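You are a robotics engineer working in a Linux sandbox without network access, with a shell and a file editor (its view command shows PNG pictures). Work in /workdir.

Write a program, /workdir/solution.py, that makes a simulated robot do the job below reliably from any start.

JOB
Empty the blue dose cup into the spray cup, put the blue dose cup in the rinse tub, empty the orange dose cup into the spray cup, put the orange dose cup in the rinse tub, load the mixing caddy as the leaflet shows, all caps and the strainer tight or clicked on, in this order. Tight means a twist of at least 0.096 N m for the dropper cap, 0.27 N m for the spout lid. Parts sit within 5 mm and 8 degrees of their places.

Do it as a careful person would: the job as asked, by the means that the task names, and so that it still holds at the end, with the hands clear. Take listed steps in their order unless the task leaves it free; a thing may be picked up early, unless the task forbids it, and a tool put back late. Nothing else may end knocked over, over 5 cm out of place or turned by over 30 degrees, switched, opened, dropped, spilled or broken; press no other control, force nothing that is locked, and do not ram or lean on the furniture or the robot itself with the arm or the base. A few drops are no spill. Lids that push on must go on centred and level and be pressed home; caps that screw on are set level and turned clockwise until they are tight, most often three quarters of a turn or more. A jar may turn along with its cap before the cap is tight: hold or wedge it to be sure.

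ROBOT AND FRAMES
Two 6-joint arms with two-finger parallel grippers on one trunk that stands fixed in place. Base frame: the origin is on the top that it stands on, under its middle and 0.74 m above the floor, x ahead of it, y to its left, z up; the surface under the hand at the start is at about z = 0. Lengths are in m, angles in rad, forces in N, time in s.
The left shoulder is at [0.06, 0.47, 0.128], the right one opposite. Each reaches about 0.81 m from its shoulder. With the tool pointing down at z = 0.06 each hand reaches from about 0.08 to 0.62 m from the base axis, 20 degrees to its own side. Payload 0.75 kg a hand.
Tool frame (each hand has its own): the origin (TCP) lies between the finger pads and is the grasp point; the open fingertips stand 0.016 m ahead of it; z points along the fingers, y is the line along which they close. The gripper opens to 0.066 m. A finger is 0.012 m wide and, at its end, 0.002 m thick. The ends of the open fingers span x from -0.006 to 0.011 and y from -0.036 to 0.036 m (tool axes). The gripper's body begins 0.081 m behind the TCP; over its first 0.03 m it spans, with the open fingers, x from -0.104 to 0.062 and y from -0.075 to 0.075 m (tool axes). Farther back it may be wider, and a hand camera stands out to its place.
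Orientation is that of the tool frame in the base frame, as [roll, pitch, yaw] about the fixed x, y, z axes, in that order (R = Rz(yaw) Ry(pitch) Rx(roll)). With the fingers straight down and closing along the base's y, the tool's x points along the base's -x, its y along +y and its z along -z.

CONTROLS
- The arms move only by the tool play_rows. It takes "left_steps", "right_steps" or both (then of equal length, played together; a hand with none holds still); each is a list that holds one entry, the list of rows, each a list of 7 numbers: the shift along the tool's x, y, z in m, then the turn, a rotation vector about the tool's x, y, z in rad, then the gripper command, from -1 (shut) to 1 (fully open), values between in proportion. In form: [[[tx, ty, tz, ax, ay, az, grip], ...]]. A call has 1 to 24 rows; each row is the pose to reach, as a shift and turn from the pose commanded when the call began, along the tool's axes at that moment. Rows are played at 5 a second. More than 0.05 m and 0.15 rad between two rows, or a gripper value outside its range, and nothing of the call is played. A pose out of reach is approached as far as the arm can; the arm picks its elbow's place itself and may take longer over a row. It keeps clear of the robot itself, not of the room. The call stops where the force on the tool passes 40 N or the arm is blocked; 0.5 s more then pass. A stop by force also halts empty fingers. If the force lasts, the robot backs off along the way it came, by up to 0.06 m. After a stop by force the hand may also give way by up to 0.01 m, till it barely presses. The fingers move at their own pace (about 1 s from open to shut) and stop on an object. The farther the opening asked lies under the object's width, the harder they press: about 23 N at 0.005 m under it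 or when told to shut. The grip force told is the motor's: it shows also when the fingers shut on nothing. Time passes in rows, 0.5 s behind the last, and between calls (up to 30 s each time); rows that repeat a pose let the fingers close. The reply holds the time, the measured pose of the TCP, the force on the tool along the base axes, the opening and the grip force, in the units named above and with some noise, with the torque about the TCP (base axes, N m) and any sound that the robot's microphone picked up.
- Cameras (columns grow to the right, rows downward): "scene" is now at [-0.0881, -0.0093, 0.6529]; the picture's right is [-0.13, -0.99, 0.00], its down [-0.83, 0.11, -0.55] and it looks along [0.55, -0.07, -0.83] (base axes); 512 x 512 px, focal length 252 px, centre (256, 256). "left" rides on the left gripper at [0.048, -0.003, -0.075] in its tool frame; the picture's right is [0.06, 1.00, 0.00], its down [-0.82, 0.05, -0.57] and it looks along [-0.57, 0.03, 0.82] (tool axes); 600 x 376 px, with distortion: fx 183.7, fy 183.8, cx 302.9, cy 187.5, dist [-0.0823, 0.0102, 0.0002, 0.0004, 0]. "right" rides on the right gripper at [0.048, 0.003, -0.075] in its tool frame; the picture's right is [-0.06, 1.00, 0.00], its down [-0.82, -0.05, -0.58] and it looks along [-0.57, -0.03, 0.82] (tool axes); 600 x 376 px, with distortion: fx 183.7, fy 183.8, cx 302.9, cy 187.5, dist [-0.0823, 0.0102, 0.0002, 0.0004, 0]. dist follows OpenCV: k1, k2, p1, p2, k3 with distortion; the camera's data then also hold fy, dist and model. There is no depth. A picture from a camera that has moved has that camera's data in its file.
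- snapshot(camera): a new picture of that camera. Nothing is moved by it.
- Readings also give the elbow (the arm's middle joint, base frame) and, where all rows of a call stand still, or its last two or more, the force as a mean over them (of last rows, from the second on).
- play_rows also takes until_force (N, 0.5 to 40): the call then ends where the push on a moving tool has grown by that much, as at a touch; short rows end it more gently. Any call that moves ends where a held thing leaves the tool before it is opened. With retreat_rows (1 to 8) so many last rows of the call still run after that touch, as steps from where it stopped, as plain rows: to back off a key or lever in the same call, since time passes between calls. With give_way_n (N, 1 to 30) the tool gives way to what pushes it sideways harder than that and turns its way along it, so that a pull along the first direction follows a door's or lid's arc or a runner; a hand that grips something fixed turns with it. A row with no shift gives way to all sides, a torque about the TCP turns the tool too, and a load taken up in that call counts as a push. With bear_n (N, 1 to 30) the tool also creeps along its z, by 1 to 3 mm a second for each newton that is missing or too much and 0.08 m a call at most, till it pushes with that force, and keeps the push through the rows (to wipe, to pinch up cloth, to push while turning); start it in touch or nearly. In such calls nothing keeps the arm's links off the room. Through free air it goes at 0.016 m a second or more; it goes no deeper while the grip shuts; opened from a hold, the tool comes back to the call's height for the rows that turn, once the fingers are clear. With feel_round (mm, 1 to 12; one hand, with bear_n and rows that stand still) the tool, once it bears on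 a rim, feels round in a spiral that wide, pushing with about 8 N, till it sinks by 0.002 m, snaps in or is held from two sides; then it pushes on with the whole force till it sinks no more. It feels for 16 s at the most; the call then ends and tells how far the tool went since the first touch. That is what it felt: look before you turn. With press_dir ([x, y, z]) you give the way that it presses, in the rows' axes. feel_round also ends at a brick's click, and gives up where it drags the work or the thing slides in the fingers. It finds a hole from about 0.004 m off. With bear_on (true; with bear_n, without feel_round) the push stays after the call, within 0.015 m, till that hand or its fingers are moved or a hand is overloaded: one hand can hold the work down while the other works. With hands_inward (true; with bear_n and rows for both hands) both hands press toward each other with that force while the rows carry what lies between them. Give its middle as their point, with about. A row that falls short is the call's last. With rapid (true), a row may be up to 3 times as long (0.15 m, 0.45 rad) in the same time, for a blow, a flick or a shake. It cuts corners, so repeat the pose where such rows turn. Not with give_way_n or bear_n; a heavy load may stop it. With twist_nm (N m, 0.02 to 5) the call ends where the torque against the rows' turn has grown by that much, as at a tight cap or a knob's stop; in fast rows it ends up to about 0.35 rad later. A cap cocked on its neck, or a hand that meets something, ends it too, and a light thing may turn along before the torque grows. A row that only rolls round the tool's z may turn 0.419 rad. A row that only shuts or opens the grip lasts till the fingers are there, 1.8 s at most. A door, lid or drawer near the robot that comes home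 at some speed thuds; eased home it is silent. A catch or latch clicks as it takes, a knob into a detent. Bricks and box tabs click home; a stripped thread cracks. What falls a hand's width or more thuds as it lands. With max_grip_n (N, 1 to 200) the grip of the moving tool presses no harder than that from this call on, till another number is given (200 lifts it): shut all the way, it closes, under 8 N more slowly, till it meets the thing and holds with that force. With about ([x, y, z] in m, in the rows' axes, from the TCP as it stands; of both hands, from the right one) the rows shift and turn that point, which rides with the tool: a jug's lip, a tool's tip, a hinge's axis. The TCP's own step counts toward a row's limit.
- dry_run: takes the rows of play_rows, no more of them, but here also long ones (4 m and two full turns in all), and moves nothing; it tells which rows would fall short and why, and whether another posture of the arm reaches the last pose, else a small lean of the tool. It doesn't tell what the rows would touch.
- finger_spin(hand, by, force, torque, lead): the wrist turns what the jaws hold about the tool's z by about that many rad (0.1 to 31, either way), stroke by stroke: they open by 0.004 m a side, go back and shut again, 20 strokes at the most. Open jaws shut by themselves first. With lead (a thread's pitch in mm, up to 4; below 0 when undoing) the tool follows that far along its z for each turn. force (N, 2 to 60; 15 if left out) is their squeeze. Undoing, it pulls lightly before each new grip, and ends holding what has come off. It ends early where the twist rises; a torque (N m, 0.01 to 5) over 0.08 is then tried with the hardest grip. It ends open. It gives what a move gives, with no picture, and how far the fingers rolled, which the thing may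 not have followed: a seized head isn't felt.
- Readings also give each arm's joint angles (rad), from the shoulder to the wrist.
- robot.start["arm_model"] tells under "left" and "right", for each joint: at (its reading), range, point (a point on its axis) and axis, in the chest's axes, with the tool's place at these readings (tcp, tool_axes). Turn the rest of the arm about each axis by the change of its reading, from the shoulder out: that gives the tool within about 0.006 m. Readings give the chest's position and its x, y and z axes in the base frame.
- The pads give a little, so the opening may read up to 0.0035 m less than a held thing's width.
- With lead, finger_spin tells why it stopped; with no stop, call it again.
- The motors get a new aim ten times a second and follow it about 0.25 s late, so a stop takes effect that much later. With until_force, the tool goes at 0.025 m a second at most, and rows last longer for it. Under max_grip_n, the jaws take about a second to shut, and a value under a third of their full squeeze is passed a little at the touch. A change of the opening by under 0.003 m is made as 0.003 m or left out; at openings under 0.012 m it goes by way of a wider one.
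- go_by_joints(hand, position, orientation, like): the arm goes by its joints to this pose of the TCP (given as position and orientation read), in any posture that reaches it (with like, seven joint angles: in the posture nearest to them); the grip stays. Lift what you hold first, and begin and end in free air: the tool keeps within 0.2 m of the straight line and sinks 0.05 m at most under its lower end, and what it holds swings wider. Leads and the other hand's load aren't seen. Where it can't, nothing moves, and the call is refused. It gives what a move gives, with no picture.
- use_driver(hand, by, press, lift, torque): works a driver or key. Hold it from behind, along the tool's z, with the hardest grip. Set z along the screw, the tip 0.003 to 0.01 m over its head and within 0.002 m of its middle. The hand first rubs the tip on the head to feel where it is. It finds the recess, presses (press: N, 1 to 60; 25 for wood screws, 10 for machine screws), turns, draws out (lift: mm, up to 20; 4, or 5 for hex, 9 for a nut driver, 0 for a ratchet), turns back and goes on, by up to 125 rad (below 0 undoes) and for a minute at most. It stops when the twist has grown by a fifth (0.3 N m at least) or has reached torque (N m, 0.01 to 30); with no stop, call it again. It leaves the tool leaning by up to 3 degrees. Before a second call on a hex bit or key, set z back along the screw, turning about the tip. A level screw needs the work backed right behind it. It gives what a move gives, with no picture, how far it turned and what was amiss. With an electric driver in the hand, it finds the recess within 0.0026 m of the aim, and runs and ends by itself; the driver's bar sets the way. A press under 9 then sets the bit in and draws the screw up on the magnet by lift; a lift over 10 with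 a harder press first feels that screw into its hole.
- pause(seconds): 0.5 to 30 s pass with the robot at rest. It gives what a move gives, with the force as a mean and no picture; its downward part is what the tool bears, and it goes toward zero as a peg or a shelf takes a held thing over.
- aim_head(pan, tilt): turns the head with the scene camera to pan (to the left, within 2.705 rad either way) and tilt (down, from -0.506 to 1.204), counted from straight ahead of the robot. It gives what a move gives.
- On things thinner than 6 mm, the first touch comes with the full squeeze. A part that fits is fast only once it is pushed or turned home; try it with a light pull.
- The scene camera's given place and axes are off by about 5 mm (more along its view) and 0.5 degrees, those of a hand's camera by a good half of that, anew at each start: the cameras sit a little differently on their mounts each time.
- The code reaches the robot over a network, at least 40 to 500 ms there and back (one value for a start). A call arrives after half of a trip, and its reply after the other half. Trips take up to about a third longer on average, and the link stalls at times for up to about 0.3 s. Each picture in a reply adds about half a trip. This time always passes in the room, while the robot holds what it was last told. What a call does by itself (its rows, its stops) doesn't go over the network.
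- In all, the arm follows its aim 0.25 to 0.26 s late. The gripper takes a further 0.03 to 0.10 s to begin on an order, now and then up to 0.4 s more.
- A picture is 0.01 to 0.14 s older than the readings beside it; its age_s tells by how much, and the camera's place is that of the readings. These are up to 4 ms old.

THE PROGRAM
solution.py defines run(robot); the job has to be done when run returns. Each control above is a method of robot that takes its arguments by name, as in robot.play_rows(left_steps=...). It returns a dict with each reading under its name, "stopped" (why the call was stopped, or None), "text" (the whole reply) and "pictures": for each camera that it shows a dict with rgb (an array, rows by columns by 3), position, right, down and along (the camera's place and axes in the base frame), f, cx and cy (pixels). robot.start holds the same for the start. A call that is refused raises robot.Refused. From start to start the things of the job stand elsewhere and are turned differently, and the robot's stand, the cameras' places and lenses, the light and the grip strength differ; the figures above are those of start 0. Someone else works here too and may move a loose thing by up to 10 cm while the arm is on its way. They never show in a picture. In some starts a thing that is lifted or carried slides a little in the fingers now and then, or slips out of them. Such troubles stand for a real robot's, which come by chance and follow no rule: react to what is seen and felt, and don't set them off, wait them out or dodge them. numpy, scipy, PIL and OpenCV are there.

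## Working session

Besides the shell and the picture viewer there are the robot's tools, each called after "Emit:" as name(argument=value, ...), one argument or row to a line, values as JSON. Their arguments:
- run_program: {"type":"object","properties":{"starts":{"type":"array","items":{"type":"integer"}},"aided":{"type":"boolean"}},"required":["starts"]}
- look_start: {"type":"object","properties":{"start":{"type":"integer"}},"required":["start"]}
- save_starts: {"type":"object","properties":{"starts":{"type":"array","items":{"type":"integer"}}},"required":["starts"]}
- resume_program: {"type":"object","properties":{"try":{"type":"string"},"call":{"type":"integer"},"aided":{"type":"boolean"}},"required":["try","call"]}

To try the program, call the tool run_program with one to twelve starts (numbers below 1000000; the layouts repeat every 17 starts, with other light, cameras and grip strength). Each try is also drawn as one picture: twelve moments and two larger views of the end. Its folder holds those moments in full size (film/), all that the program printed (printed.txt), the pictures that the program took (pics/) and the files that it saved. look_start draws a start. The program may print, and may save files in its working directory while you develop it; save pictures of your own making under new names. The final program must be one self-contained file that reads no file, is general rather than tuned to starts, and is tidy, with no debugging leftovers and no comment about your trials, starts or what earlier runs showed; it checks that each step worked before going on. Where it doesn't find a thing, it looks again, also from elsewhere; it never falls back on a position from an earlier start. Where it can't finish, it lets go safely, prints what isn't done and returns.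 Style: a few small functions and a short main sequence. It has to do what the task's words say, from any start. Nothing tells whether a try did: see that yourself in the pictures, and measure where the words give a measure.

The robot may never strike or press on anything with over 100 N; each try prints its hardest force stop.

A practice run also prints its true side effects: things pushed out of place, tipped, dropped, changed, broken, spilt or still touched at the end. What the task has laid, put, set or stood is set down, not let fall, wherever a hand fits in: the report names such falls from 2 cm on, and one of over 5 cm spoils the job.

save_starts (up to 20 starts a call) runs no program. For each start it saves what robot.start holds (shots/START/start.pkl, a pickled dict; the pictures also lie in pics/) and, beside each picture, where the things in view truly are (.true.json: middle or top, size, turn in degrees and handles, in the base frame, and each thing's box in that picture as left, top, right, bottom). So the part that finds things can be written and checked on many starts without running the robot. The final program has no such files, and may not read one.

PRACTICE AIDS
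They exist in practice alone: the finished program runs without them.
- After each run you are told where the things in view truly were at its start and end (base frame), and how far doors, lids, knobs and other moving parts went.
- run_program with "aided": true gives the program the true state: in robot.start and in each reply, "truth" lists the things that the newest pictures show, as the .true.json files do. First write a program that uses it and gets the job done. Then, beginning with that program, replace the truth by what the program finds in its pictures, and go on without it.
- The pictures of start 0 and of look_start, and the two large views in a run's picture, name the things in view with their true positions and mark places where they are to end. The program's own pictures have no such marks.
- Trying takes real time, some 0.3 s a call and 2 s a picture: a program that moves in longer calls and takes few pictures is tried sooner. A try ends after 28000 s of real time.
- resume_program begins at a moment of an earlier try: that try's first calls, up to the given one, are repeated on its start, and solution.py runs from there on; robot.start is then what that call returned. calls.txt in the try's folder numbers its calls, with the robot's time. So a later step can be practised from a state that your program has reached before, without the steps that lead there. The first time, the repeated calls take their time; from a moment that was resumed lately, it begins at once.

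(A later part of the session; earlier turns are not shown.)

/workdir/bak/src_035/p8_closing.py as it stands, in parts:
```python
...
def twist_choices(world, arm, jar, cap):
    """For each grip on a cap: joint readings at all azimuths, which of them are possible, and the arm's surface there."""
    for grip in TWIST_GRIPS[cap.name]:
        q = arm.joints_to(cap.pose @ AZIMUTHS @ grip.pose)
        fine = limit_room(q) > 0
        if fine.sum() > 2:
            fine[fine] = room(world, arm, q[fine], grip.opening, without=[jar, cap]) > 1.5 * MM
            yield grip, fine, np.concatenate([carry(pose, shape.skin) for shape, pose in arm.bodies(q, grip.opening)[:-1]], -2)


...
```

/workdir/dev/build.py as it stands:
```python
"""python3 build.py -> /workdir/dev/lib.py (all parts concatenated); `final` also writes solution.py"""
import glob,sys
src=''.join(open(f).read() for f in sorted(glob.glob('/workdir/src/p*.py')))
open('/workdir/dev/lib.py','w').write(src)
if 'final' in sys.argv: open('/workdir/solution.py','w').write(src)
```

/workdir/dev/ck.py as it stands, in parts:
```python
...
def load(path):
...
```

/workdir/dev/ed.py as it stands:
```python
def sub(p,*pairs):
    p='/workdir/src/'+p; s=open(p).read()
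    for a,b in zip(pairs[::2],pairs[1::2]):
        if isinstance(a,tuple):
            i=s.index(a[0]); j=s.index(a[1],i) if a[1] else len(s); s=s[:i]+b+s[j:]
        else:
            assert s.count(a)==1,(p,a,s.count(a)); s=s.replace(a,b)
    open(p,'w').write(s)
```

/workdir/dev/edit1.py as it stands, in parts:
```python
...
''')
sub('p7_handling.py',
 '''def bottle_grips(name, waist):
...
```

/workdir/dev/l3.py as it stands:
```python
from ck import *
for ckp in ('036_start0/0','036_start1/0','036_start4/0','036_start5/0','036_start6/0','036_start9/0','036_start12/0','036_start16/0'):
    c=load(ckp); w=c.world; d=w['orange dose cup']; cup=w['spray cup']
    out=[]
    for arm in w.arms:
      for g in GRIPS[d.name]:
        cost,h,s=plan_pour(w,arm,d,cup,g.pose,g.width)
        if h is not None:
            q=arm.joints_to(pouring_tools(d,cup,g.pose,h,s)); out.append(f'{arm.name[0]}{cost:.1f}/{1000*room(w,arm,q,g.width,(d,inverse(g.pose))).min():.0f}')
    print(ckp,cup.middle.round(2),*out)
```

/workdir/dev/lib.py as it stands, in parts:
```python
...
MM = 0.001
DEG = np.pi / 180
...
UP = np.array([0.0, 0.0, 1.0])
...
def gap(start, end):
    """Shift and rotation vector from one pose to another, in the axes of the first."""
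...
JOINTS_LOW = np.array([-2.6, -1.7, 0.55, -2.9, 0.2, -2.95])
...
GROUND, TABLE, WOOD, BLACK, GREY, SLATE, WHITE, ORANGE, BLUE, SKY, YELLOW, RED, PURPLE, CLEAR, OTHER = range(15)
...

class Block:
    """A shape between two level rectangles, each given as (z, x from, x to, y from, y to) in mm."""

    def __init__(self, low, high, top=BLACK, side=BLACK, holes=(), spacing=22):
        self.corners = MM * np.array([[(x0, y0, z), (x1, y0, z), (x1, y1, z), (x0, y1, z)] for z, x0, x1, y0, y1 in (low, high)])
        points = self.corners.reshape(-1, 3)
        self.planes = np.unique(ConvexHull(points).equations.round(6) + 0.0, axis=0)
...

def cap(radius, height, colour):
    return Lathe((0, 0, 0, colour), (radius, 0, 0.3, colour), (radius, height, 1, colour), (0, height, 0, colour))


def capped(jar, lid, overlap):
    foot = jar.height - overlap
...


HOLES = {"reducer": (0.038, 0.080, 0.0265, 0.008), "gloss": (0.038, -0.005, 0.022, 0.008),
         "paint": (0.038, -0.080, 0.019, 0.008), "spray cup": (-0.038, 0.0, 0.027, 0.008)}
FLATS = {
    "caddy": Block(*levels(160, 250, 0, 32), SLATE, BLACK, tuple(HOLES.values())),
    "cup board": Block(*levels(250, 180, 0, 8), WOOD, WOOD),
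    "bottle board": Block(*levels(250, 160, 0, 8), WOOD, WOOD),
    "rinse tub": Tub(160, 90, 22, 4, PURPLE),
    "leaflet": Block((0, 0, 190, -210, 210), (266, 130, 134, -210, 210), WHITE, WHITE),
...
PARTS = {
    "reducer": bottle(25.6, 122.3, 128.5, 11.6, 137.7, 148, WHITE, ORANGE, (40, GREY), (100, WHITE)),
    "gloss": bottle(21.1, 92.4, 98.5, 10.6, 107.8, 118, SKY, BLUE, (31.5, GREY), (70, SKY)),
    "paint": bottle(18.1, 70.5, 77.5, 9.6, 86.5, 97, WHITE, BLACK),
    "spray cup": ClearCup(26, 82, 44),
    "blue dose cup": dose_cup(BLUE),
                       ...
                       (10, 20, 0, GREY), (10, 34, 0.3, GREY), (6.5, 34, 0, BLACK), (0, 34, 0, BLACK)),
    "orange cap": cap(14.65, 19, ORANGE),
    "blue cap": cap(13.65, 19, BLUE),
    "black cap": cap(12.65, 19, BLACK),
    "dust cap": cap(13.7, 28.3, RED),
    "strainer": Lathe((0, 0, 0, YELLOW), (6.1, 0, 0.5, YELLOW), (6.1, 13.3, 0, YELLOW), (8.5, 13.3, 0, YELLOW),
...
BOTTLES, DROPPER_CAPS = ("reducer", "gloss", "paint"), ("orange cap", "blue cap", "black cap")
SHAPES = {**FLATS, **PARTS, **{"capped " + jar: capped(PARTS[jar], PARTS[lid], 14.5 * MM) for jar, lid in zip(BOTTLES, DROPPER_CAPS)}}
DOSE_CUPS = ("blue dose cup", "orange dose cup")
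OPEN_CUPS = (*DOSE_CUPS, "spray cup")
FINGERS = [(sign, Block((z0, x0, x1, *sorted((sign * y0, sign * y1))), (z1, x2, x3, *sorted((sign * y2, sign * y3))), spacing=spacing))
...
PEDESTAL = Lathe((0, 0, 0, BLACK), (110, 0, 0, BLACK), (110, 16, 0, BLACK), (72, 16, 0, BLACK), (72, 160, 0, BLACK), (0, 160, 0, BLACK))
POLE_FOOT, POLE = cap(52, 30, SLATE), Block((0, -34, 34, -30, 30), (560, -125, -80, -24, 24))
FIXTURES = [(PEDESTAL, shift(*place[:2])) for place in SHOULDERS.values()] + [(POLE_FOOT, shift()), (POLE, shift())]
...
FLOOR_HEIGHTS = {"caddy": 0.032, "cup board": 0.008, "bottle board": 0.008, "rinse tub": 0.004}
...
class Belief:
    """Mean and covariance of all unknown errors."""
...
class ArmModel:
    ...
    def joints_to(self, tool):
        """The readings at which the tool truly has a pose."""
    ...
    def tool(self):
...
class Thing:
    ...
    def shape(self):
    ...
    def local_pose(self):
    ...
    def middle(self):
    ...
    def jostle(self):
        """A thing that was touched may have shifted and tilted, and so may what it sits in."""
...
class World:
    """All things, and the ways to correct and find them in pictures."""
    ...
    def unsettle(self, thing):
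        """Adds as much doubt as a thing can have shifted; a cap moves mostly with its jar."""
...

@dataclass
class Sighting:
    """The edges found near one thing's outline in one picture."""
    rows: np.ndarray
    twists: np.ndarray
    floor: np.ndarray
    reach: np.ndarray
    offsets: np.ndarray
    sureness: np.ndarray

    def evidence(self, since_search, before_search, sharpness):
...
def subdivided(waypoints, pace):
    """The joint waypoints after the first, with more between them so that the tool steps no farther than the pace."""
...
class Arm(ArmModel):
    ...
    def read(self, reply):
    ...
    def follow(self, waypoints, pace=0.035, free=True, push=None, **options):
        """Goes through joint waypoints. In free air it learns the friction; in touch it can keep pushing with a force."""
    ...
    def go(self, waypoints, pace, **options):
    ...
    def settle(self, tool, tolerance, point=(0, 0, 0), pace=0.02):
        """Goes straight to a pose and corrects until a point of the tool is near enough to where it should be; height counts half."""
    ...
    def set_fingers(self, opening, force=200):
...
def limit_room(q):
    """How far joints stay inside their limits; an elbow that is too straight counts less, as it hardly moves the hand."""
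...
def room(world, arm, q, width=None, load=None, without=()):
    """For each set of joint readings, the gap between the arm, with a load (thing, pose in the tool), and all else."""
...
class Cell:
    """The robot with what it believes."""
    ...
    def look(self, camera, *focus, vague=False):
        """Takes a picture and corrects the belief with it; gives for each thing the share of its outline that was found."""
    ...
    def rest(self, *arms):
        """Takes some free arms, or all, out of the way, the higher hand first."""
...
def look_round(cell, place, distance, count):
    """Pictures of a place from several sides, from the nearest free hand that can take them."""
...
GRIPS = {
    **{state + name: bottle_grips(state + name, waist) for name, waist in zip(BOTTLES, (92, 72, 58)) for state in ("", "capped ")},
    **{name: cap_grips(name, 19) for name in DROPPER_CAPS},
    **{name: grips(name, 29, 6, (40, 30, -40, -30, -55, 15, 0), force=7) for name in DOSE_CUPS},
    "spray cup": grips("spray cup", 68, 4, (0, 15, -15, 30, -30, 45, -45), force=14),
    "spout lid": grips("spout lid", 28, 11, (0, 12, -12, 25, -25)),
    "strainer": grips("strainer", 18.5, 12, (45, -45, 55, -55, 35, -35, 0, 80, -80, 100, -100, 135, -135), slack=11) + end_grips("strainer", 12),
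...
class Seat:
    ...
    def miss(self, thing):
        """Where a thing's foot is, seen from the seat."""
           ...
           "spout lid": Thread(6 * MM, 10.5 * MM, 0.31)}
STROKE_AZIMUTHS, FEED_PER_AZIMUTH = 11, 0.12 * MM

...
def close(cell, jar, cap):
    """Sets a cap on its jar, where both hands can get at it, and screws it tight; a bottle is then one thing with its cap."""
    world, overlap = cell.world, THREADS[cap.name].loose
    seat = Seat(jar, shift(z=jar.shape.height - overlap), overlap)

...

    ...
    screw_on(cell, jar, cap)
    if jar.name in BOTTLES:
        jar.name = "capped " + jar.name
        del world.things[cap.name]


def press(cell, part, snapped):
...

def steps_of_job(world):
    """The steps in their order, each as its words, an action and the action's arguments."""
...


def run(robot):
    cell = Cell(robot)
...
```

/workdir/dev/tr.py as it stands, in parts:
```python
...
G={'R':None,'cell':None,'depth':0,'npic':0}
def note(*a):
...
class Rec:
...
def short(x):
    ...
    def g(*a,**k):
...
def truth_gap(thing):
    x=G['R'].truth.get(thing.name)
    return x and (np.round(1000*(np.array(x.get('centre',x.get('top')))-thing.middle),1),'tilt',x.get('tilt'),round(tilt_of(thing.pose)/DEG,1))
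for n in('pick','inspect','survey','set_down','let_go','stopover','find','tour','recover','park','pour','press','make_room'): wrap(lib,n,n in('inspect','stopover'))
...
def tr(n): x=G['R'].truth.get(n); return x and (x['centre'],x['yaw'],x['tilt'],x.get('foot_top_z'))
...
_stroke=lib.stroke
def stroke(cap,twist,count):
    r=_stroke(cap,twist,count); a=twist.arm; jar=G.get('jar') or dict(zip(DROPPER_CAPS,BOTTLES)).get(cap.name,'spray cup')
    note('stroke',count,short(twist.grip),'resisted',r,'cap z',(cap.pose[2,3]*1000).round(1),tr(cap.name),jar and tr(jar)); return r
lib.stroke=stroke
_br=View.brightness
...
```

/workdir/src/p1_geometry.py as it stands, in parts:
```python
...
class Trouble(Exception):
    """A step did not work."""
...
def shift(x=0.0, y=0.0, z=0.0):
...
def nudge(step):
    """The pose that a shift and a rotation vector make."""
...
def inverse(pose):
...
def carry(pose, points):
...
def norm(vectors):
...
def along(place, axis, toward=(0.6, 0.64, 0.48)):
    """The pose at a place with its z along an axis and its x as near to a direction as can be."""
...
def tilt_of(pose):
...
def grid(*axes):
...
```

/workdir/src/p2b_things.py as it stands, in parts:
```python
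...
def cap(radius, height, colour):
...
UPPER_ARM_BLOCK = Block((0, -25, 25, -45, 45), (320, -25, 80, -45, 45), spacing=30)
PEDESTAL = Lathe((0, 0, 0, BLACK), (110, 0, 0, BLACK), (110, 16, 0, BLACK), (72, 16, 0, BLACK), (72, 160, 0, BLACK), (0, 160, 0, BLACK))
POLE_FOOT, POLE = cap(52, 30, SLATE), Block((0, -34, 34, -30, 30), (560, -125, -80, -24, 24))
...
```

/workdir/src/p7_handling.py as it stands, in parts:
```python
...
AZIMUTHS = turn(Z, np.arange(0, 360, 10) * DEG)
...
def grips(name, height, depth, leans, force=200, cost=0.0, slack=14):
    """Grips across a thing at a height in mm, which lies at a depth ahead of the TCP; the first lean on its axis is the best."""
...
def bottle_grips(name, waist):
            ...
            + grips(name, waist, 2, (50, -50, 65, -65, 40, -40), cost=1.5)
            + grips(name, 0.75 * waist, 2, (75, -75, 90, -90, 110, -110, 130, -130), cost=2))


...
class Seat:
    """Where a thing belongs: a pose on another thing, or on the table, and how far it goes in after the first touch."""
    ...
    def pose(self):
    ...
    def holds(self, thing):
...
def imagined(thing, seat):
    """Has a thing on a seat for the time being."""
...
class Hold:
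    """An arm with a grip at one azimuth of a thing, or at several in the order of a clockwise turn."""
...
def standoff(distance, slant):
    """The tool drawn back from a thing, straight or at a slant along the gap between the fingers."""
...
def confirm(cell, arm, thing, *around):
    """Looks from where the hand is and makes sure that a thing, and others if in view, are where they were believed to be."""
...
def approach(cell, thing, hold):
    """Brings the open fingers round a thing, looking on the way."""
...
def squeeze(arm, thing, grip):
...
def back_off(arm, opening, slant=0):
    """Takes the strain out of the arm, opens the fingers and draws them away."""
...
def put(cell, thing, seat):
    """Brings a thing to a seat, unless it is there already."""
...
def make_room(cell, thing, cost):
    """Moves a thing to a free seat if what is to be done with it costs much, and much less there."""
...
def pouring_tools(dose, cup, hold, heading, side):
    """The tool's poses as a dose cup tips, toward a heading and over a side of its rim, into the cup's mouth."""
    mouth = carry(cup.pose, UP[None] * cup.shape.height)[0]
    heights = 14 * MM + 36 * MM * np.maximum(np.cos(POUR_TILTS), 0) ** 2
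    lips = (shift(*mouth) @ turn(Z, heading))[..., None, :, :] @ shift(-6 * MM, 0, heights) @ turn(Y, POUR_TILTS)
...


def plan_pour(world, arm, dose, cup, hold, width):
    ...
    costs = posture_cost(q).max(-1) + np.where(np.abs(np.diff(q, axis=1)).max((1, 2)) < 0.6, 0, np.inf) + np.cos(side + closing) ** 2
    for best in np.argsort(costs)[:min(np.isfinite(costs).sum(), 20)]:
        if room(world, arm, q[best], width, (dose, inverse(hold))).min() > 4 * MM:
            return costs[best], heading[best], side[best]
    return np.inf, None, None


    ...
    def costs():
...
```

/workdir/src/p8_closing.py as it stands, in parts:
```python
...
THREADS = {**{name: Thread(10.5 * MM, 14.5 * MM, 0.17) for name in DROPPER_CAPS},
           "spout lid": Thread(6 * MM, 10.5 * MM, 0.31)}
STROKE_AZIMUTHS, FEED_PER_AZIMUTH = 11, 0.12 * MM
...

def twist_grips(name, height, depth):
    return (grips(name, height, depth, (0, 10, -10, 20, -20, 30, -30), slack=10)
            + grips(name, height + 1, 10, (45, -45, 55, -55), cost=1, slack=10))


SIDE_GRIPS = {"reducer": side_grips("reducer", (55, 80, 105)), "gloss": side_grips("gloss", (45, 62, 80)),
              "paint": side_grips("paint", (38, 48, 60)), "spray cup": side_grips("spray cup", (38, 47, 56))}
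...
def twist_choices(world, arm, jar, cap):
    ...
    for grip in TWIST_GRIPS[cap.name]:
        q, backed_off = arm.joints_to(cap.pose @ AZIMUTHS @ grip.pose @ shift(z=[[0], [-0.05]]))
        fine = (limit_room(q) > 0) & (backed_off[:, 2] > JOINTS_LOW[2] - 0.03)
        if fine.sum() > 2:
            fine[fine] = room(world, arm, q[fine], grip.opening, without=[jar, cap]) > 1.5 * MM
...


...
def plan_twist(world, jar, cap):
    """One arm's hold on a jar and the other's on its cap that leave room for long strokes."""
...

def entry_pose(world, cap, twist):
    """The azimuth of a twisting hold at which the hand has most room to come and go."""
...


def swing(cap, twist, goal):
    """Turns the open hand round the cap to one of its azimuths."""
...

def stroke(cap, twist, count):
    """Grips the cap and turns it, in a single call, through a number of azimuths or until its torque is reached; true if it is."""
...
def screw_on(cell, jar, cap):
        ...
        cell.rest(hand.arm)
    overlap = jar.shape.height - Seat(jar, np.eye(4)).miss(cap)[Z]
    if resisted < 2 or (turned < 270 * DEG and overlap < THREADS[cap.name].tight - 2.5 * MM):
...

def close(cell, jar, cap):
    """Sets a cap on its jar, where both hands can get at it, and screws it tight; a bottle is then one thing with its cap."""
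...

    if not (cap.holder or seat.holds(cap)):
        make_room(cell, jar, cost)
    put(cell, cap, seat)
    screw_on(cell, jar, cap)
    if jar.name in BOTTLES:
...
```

View /tmp/a.png

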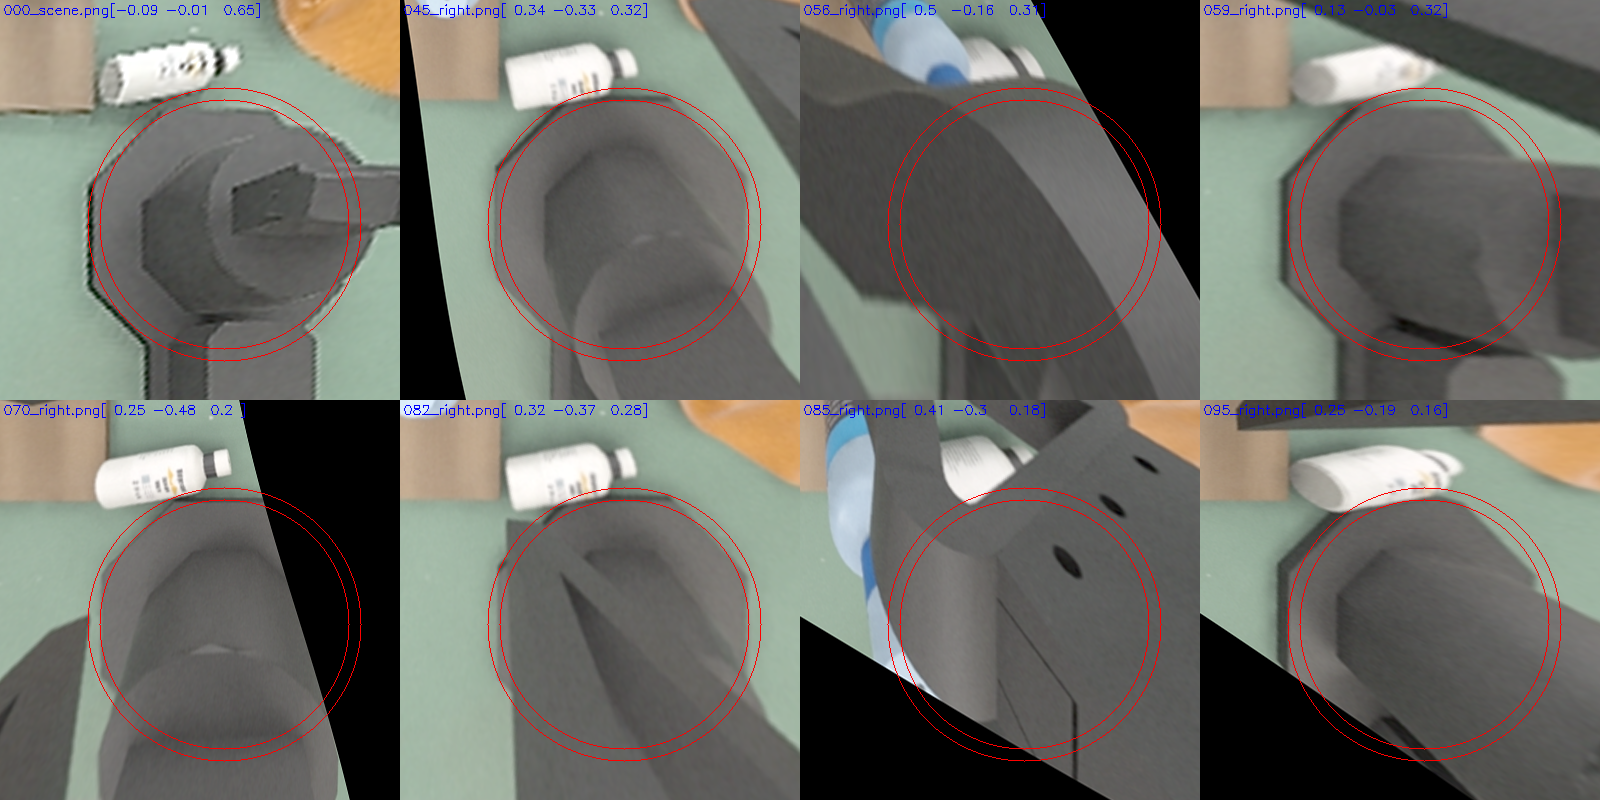

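```bash
cd /workdir/dev; export OMP_NUM_THREADS=1; cat > edit2.py <<'E'
from ed import sub
sub('p2b_things.py','(110, 0, 0, BLACK), (110, 16, 0, BLACK), (72, 16, 0, BLACK)','(106, 0, 0, BLACK), (106, 9, 0, BLACK), (72, 9, 0, BLACK)')
sub('p7_handling.py',
 '''            + grips(name, 0.75 * waist, 2, (75, -75, 90, -90, 110, -110, 130, -130), cost=2))
''','''            + grips(name, 0.8 * waist, 8, (70, -70, 90, -90, 115, -115), cost=2, slack=10)
            + grips(name, 0.5 * waist, 8, (70, -70, 90, -90, 115, -115), cost=2.5, slack=10))
''',
 '''    mouth = carry(cup.pose, UP[None] * cup.shape.height)[0]
''','''    mouth = carry(cup.pose, UP[None] * cup.shape.height)[0] + UP * cup.shape.radius * np.sin(tilt_of(cup.pose)) / 2
''',
 '''    for best in np.argsort(costs)[:min(np.isfinite(costs).sum(), 20)]:
        if room(world, arm, q[best], width, (dose, inverse(hold))).min() > 4 * MM:
            return costs[best], heading[best], side[best]
    return np.inf, None, None
''','''    plans = [(np.inf, None, None)]
    for best in np.argsort(costs)[:min(np.isfinite(costs).sum(), 20)]:
        spare = room(world, arm, q[best], width, (dose, inverse(hold))).min()
        if spare > 2 * MM:
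            plans.append((costs[best] + 6 * (spare < 4.5 * MM), heading[best], side[best]))
        if spare > 4.5 * MM:
            break
    return min(plans, key=lambda plan: plan[0])
''')
sub('p8_closing.py',
 ('def twist_grips(','SIDE_GRIPS ='),'''def twist_grips(name, height, depth):
    return grips(name, height, depth, (0, 10, -10, 20, -20), slack=10) + grips(name, height, depth, (30, -30), cost=1.2, slack=10)


''',
 '''        q, backed_off = arm.joints_to(cap.pose @ AZIMUTHS @ grip.pose @ shift(z=[[0], [-0.05]]))
        fine = (limit_room(q) > 0) & (backed_off[:, 2] > JOINTS_LOW[2] - 0.03)
''','''        q = arm.joints_to(cap.pose @ AZIMUTHS @ grip.pose)
        fine = limit_room(q) > 0
''',
 ('def entry_pose(','def swing('),'''def entry_to(world, cap, twist):
    """The azimuth of a twisting hold, and the slant, at which the hand has most room to come and go."""
    number, slant = grid(np.arange(len(twist.poses)), np.array([0, 20, -20, 35, -35, 50, -50]) * DEG).T
    tools = cap.pose @ twist.poses[number.astype(int)]
    q = twist.arm.joints_to(tools @ standoff(np.array([[0.02], [0.05]]), slant))
    gaps = np.minimum(room(world, twist.arm, q, twist.grip.opening, without=[cap]), 8 * MM + 0.3 * np.minimum(limit_room(q), 0)).min(0)
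    best = np.argmax(gaps - 2 * MM * np.abs(slant) - 0.03 * MM * np.abs(number - number.mean()))
    return int(number[best]), slant[best]


''',
 ('def stroke(','def close('),'''def stroke(cell, cap, twist, count, upright):
    """Grips the cap and turns it through a number of azimuths, easing it toward a pose; true if its torque was reached."""
    arm = twist.arm
    swing(cap, twist, 0)
    confirm(cell, arm, cap)
    arm.settle(cap.pose @ twist.poses[0], 1.2 * MM)
    squeeze(arm, cap, twist.grip)
    way_back = gap(cap.pose, upright) * (1, 1, 0, 1, 1, 0)
    way_back *= min(0.7, 2 * MM / (norm(way_back[:2]) + 1e-9))
    shares = np.linspace(0, 1, count + 1)[1:, None]
    tools = cap.pose @ nudge(shares * way_back) @ shift(z=-FEED_PER_AZIMUTH * np.arange(count)) @ twist.poses[1:count + 1]
    resisted = not arm.follow(subdivided([arm.q, *arm.joints_to(tools)], 0.032)[:21], free=False, twist_nm=THREADS[cap.name].torque)
    if resisted and "torque" not in arm.stopped:
        raise Trouble(f"the {arm.name} arm was stopped: {arm.stopped}")
    arm.follow([arm.q], free=False)
    arm.set_fingers(twist.grip.opening)
    cap.turned += count * 10 * DEG
    cap.jostle()
    confirm(cell, arm, cap)
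    return resisted


def screw_on(cell, jar, cap):
    """Holds a jar with one hand and turns the cap on it with the other, until it resists in two strokes running."""
    world, upright = cell.world, along(cap.pose[:3, 3], jar.pose[:3, 2], cap.pose[:3, 0])
    _, hold, twist = plan_twist(world, jar, cap)
    if not hold:
        raise Trouble(f"there is no room for both hands at the {jar.name}")
    approach(cell, jar, hold)
    squeeze(hold.arm, jar, hold.grip)
    jar.jostle()
    entry, twist.slant = entry_to(world, cap, twist)
    approach(cell, cap, Hold(twist.arm, twist.grip, twist.poses[entry], twist.slant))
    resisted, enough = 0, cap.turned + 1200 * DEG
    while resisted < 2 and cap.turned < enough:
        resisted = (resisted + 1) * stroke(cell, cap, twist, min(len(twist.poses) - 1, 3 if resisted else 99), upright)
    swing(cap, twist, entry)
    for hand in twist, hold:
        back_off(hand.arm, hand.grip.opening, hand.slant)
        world.unsettle(jar)
        cell.look(hand.arm, jar, cap)
        cell.rest(hand.arm)
    overlap = jar.shape.height - cap.local_pose[Z, 3]
    if resisted < 2 or (cap.turned < 270 * DEG and overlap < THREADS[cap.name].tight - 2.5 * MM):
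        raise Trouble(f"the {cap.name} does not get tight")


''',
 '''    if not (cap.holder or seat.holds(cap)):
        make_room(cell, jar, cost)
    put(cell, cap, seat)
''','''    if cap.base is not jar:
        cap.turned = 0
        if not cap.holder:
            make_room(cell, jar, cost)
    if not cap.turned:
        put(cell, cap, seat)
''')
E
python3 edit2.py; python3 build.py; python3 l3.py; python3 l1.py | grep -vE "^\[0, 15|final|^ \[0\.|^ \[inf [01]"; cat > l6.py <<'E'
from ck import *
sh=lambda h: h and f"{h.arm.name[0]}{np.arctan2(-h.grip.pose[0,2],-h.grip.pose[2,2])/DEG:.0f}x{len(h.poses) if h.poses.ndim>2 else 1}"
for r in ('036_start4','036_start5','036_start9','036_start16'):
  for n,j,cp in ((7,'reducer','orange cap'),(9,'gloss','blue cap'),(11,'paint','black cap'),(14,'spray cup','spout lid')):
    try: c=load(f'{r}/{n}')
    except Exception: continue
    w=c.world; jar,cap=w[j],w[cp]; o=THREADS[cp].loose; seat=Seat(jar,shift(z=jar.shape.height-o),o)
    with imagined(cap,seat):
        t=time.time(); s,h,tw=plan_twist(w,jar,cap); e=tw and entry_to(w,cap,tw)
        x=''
        if tw:
            q=tw.arm.joints_to(cap.pose@tw.poses); qs=tw.arm.joints_to(cap.pose@tw.poses[e[0]]@standoff(.05,e[1])); x=f'q3 {q[:,2].min():.2f} entry {e[0]} {e[1]/DEG:.0f} q3 {qs[2]:.2f} {limit_room(qs):.2f}'
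        print(r,j,jar.middle[:2].round(3),round(s,2),sh(h),sh(tw),x,round(time.time()-t,1))
E
python3 l6.py
```

```text
036_start0/0 [0.48 0.04 0.04] l1.8/6 l1.1/6
036_start1/0 [0.31 0.24 0.05] l0.9/6 l1.2/6 l0.4/6 l0.5/6 l1.6/6
036_start4/0 [ 0.46 -0.16  0.04] r1.3/6 r1.5/6 r0.9/6
036_start5/0 [0.2  0.02 0.04] l0.9/6 l1.2/6 l6.9/2 l0.8/6 l1.9/6 r0.8/6 r1.1/6 r7.2/4
036_start6/0 [0.25 0.13 0.05] l0.8/6 l1.0/6 l0.4/6 l0.4/6 l1.5/6 r1.4/6
036_start9/0 [0.31 0.2  0.05] l0.8/6 l1.1/6 l0.5/6 l0.5/6 l1.6/6
036_start12/0 [0.26 0.2  0.05] l0.9/6 l1.2/6 l0.5/6 l0.5/6 l1.6/6
036_start16/0 [0.49 0.13 0.05] l1.5/9 l7.7/4 l1.3/5 l0.8/9
036_start1/6 paint [ 0.174 -0.377  0.019] [ 0.18 -0.98 -0.01]
take [[inf inf inf inf inf inf inf inf inf inf inf inf inf inf inf inf inf inf inf inf inf inf inf]
 [inf inf inf inf inf inf inf inf inf inf inf inf 4.4 2.7 4.5 3.  inf inf 4.6 2.9 4.7 2.4 4.5]]
(array([ 0.27, -0.26,  0.01]), array([0., 0., 1.]))
036_start6/4 reducer [ 0.496 -0.338  0.025] [ 1.    0.05 -0.  ]
take [[inf inf inf inf inf inf inf inf inf inf inf inf inf inf inf inf inf inf inf inf inf inf inf]
 [inf inf inf inf inf inf inf inf inf inf inf inf inf inf 3.4 2.7 3.5 inf 4.1 3.1 3.6 2.6 3.8]]
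(array([ 0.26, -0.1 ,  0.03]), array([-1.,  0.,  0.]))
036_start6/4 paint [ 0.183 -0.358  0.018] [-1.   -0.01  0.05]
take [[inf inf inf inf inf inf inf inf inf inf inf inf inf inf inf inf inf inf inf inf inf inf inf]
 [inf inf inf inf inf inf inf inf inf inf inf inf inf 2.6 4.5 2.2 4.2 inf inf 2.1 4.1 2.6 4.5]]
(array([ 0.24, -0.1 ,  0.02]), array([-1.,  0.,  0.]))
036_start12/4 reducer [ 0.489 -0.338  0.026] [ 0.97 -0.23 -0.  ]
take [[inf inf inf inf inf inf inf inf inf inf inf inf inf inf inf inf inf inf inf inf inf inf inf]
 [inf inf inf inf inf inf inf inf inf inf inf inf inf inf 4.2 2.7 4.  inf 5.5 2.9 3.6 2.4 3.8]]
(array([ 0.26, -0.1 ,  0.03]), array([-1.,  0.,  0.]))
036_start4 reducer [ 0.364 -0.029] 4.16 l-80x1 r-0x11 q3 0.60 entry 4 -35 q3 0.55 0.00 1.3
036_start4 gloss [ 0.354 -0.114] 3.33 l-70x1 r10x11 q3 1.12 entry 5 0 q3 1.11 0.46 1.0
036_start4 paint [ 0.344 -0.188] 1.74 l-60x1 r-20x11 q3 1.37 entry 5 0 q3 1.43 0.52 0.6
036_start4 spray cup [ 0.278 -0.099] 1.39 l-70x1 r-0x7 q3 1.57 entry 3 0 q3 1.46 0.70 1.8
036_start5 reducer [0.359 0.111] 3.45 r70x1 l-0x11 q3 1.25 entry 5 0 q3 1.07 0.46 1.1
036_start5 gloss [0.359 0.025] 1.53 r-70x1 l10x9 q3 0.58 entry 4 0 q3 0.63 0.08 1.0
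036_start5 paint [ 0.357 -0.051] 3.24 r-70x1 l-20x11 q3 0.62 entry 5 0 q3 0.99 0.44 1.0
036_start5 spray cup [0.285 0.031] 1.54 l-70x1 r-0x7 q3 0.84 entry 3 0 q3 0.63 0.08 2.5
036_start9 reducer [0.364 0.08 ] 3.94 r-80x1 l10x11 q3 0.79 entry 5 0 q3 0.67 0.12 1.1
036_start9 gloss [ 0.366 -0.004] 2.34 l70x1 r-0x10 q3 0.61 entry 0 -20 q3 0.56 0.01 1.4
036_start9 paint [ 0.368 -0.08 ] 1.91 l60x1 r20x11 q3 0.62 entry 5 0 q3 0.70 0.15 0.9
036_start16 reducer [ 0.363 -0.026] 4.19 l-80x1 r-0x11 q3 0.72 entry 3 -20 q3 0.57 0.02 1.3
036_start16 gloss [ 0.364 -0.111] 3.26 l-70x1 r10x11 q3 1.11 entry 5 0 q3 1.03 0.43 0.9
036_start16 paint [ 0.365 -0.186] -inf None None  0.5
036_start16 spray cup [ 0.283 -0.104] 1.37 l-70x1 r-0x7 q3 1.62 entry 3 0 q3 1.51 0.77 2.0
```

```bash
cd /workdir/dev; export OMP_NUM_THREADS=1; cat > edit3.py <<'E'
from ed import sub
sub('p2_shapes.py','''class Block:''','''class Capped(Lathe):
    """A jar with a cap that reaches down to a height."""

    def __init__(self, jar, cap, foot):
        rings = [ring for ring in zip(jar.r, jar.z, jar.colours) if ring[1] < foot] + [(jar.r[-2], foot, cap.colours[0])]
        rings += list(zip(cap.r, foot + cap.z, cap.colours))[1:]
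        super().__init__(*((r / MM, z / MM, 0, colour) for r, z, colour in rings))
        self.jar, self.cap, self.foot = jar, cap, foot

    def outline(self, eye):
        jar, cap = self.jar.outline(eye), self.cap.outline(eye - UP * self.foot)
        cap["point"] += UP * self.foot
        return np.concatenate([jar[jar["point"][:, Z] < self.foot], cap])


class Block:''')
sub('p2b_things.py',
 'def cap(radius','def plain_cap(radius',
 ('def capped(jar','HOLES ='),'''@dataclass
class Thread:
    """The cap that belongs on a jar, how far it overlaps the jar when set on and when tight, and the twist to reach."""
    cap: str
    loose: float
    tight: float
    torque: float


''',
 '"orange cap": cap(','"orange cap": plain_cap(','"blue cap": cap(','"blue cap": plain_cap(','"black cap": cap(','"black cap": plain_cap(','"dust cap": cap(','"dust cap": plain_cap(',
 'POLE_FOOT, POLE = cap(','POLE_FOOT, POLE = plain_cap(',
 ('SHAPES = {','DOSE_CUPS ='),'''THREADS = {**{jar: Thread(cap, 10.5 * MM, 14.5 * MM, 0.17) for jar, cap in zip(BOTTLES, DROPPER_CAPS)},
           "spray cup": Thread("spout lid", 6 * MM, 10.5 * MM, 0.31)}
SHAPES = {**FLATS, **PARTS, **{"capped " + jar: Capped(PARTS[jar], PARTS[thread.cap], PARTS[jar].height - thread.tight)
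                               for jar, thread in THREADS.items()}}
''',
 'OPEN_CUPS = (*DOSE_CUPS, "spray cup")','OPEN_CUPS = (*DOSE_CUPS, "spray cup", "capped spray cup")')
sub('p7_handling.py','''    "spout lid": grips(''','''    "capped spray cup": grips("capped spray cup", 99, 10, (0, 12, -12, 25, -25, 40, -40)),
    "spout lid": grips(''')
sub('p8_closing.py',
 ('@dataclass\nclass Thread','STROKE_AZ'),'',
 'twist_nm=THREADS[cap.name].torque','twist_nm=THREADS[cap.base.name].torque',
 'overlap < THREADS[cap.name].tight','overlap < THREADS[jar.name].tight',
 'world, overlap = cell.world, THREADS[cap.name].loose','world, overlap = cell.world, THREADS[jar.name].loose',
 'a bottle is then one thing with its cap','the two are then one thing',
 '''    if jar.name in BOTTLES:
        jar.name = "capped " + jar.name
        del world.things[cap.name]
''','''    jar.name = "capped " + jar.name
    world.unsettle(jar)
    del world.things[cap.name]
''')
sub('p9_job.py',('def steps_of_job','def run('),'''def look_over(cell, *things):
    for thing in things:
        look_round(cell, thing.middle, 0.22, 2)
        cell.rest()


def steps_of_job(world):
    """The steps in their order, each as its words, an action and the action's arguments."""
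    cup, caddy, tub = world["spray cup"], world["caddy"], world["rinse tub"]
    seats = {name: Seat(caddy, shift(x, y, floor), caddy.shape.height - floor) for name, (x, y, _, floor) in HOLES.items()}
    seats.update({name: Seat(tub, shift(x, 0, FLOOR_HEIGHTS[tub.name])) for name, x in zip(DOSE_CUPS, (0.035, -0.035))})

    def placing(name, verb="put"):
        return f"{verb} the {name} in the {seats[name].base.name}", put, world[name], seats[name]

    for name in DOSE_CUPS:
        yield f"empty the {name}", empty, world[name], cup, seats[name]
        yield placing(name)
    for jars in BOTTLES, [cup.name]:
        yield from map(placing, jars)
        for name in jars:
            yield f"screw the {THREADS[name].cap} on the {name}", close, world[name], world[THREADS[name].cap]
            yield placing(name, "keep")
    spout = SHAPES["capped spray cup"].height
    for name, depth in ("strainer", 8.5 * MM), ("dust cap", 9 * MM):
        yield f"click the {name} on", click_on, world[name], Seat(cup, shift(z=spout - depth), depth + 9 * MM * (name == "dust cap"))
    yield "look the work over", look_over, caddy, tub
    yield from (placing(name, "leave") for name in seats)


''')
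sub('p9_job.py','''    for name, depth in ("strainer", 8.5 * MM), ("dust cap", 9 * MM):
        yield f"click the {name} on", click_on, world[name], Seat(cup, shift(z=spout - depth), depth + 9 * MM * (name == "dust cap"))
''','''    yield "click the strainer in", click_on, world["strainer"], Seat(cup, shift(z=spout - 8.5 * MM), 8.5 * MM)
    yield "click the dust cap on", click_on, world["dust cap"], Seat(cup, shift(z=spout - 9 * MM), 18 * MM)
''')
E
python3 edit3.py; python3 build.py; python3 - <<'E'
import re
s=open('tr.py').read()
a=s.index('def stroke(cap,twist,count):'); b=s.index('lib.stroke=stroke')
s=s[:a]+'''def stroke(cell,cap,twist,count,upright):
    r=_stroke(cell,cap,twist,count,upright); a=twist.arm; jar=cap.base.name
    note('stroke',count,short(twist.grip),'resisted',r,'cap',(cap.middle*1000).round(1),'tilt',round(tilt_of(cap.pose)/DEG,1),tr(cap.name),jar and tr(jar)); return r
'''+s[b:]
s=s.replace("x=G['R'].truth.get(thing.name)\n","x=G['R'].truth.get(thing.name.replace('capped ',''))\n")
open('tr.py','w').write(s)
E
python3 -c "
from full import *
w=World(Belief(),[])
for s in steps_of_job(w): print(s[0])
s=SHAPES['capped spray cup']; print(s.height,len(s.outline(np.array([.2,0,.2]))),[ (g.width) for g in GRIPS['capped spray cup']][:1])
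"; python3 -m pyflakes lib.py 2>&1 | head; cat ../solution.py
```

```text
empty the blue dose cup
put the blue dose cup in the rinse tub
empty the orange dose cup
put the orange dose cup in the rinse tub
put the reducer in the caddy
put the gloss in the caddy
put the paint in the caddy
screw the orange cap on the reducer
keep the reducer in the caddy
screw the blue cap on the gloss
keep the gloss in the caddy
screw the black cap on the paint
keep the paint in the caddy
put the spray cup in the caddy
screw the spout lid on the spray cup
keep the spray cup in the caddy
click the strainer in
click the dust cap on
look the work over
leave the reducer in the caddy
leave the gloss in the caddy
leave the paint in the caddy
leave the spray cup in the caddy
leave the blue dose cup in the rinse tub
leave the orange dose cup in the rinse tub
0.10550000000000001 398 [np.float64(0.02)]
python3.13: No module named pyflakes
import sys
sys.path.insert(0,'/workdir/dev')
from full import run
```

```bash
cd /workdir/dev; export OMP_NUM_THREADS=1; python3 - <<'E'
from ed import sub
sub('p8_closing.py','def stroke(cell, cap, twist, count, upright):','def stroke(cell, cap, twist, count, upright, torque):',
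 '''    resisted = not arm.follow(subdivided([arm.q, *arm.joints_to(tools)], 0.032)[:21], free=False, twist_nm=THREADS[cap.base.name].torque)
''','''    resisted = not arm.follow(subdivided([arm.q, *arm.joints_to(tools)], 0.032)[:21], free=False, twist_nm=torque)
''',
 '''        resisted = (resisted + 1) * stroke(cell, cap, twist, min(len(twist.poses) - 1, 3 if resisted else 99), upright)
''','''        count = min(len(twist.poses) - 1, 3 if resisted else STROKE_AZIMUTHS)
        resisted = (resisted + 1) * stroke(cell, cap, twist, count, upright, THREADS[jar.name].torque)
''',
 'overlap = jar.shape.height - cap.local_pose[Z, 3]','overlap = jar.shape.height - Seat(jar, np.eye(4)).miss(cap)[Z]')
s=open('tr.py').read()
s=s.replace('def stroke(cell,cap,twist,count,upright):\n    r=_stroke(cell,cap,twist,count,upright); a=twist.arm; jar=cap.base.name','def stroke(cell,cap,twist,count,*a):\n    r=_stroke(cell,cap,twist,count,*a); jar=cap.base and cap.base.name')
open('tr.py','w').write(s)
E
python3 build.py; cat > mock.py <<'E'
# smoke test: Cell on a saved start
import pickle,glob
from full import *
st=pickle.load(open(glob.glob('/workdir/shots/*/start.pkl')[0],'rb'))
class R:
    start=st
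    class Refused(Exception): pass
    def go_by_joints(s,**k): raise s.Refused()
c=Cell(R())
for a in c.arms: print(a.mount[:3,3], a.q, a.tool[:3,3], norm(a.joints_to(a.tool)-a.q))
c.world.belief.mean+=np.random.normal(size=len(c.world.belief.mean))*.002
for a in c.arms: print(norm(a.joints_to(a.tool)-a.q))
E
python3 mock.py; free -m
```

```text
[ 0.0479 -0.0037 -0.0745] [-0.646  -0.0851  1.2938  0.0003  1.9419 -0.6453] [0.31   0.2816 0.3386] 7.939672915065688e-16
[ 0.0471  0.0027 -0.0749] [ 0.0009 -0.3383  1.5859 -0.0017  1.899   0.002 ] [ 0.3005 -0.4701  0.3265] 3.845933319572794e-16
4.5994983624832436e-07
9.362937018739587e-06
               total        used        free      shared  buff/cache   available
Mem:            3984         406        3435          13         376        3578
Swap:              0           0           0
```

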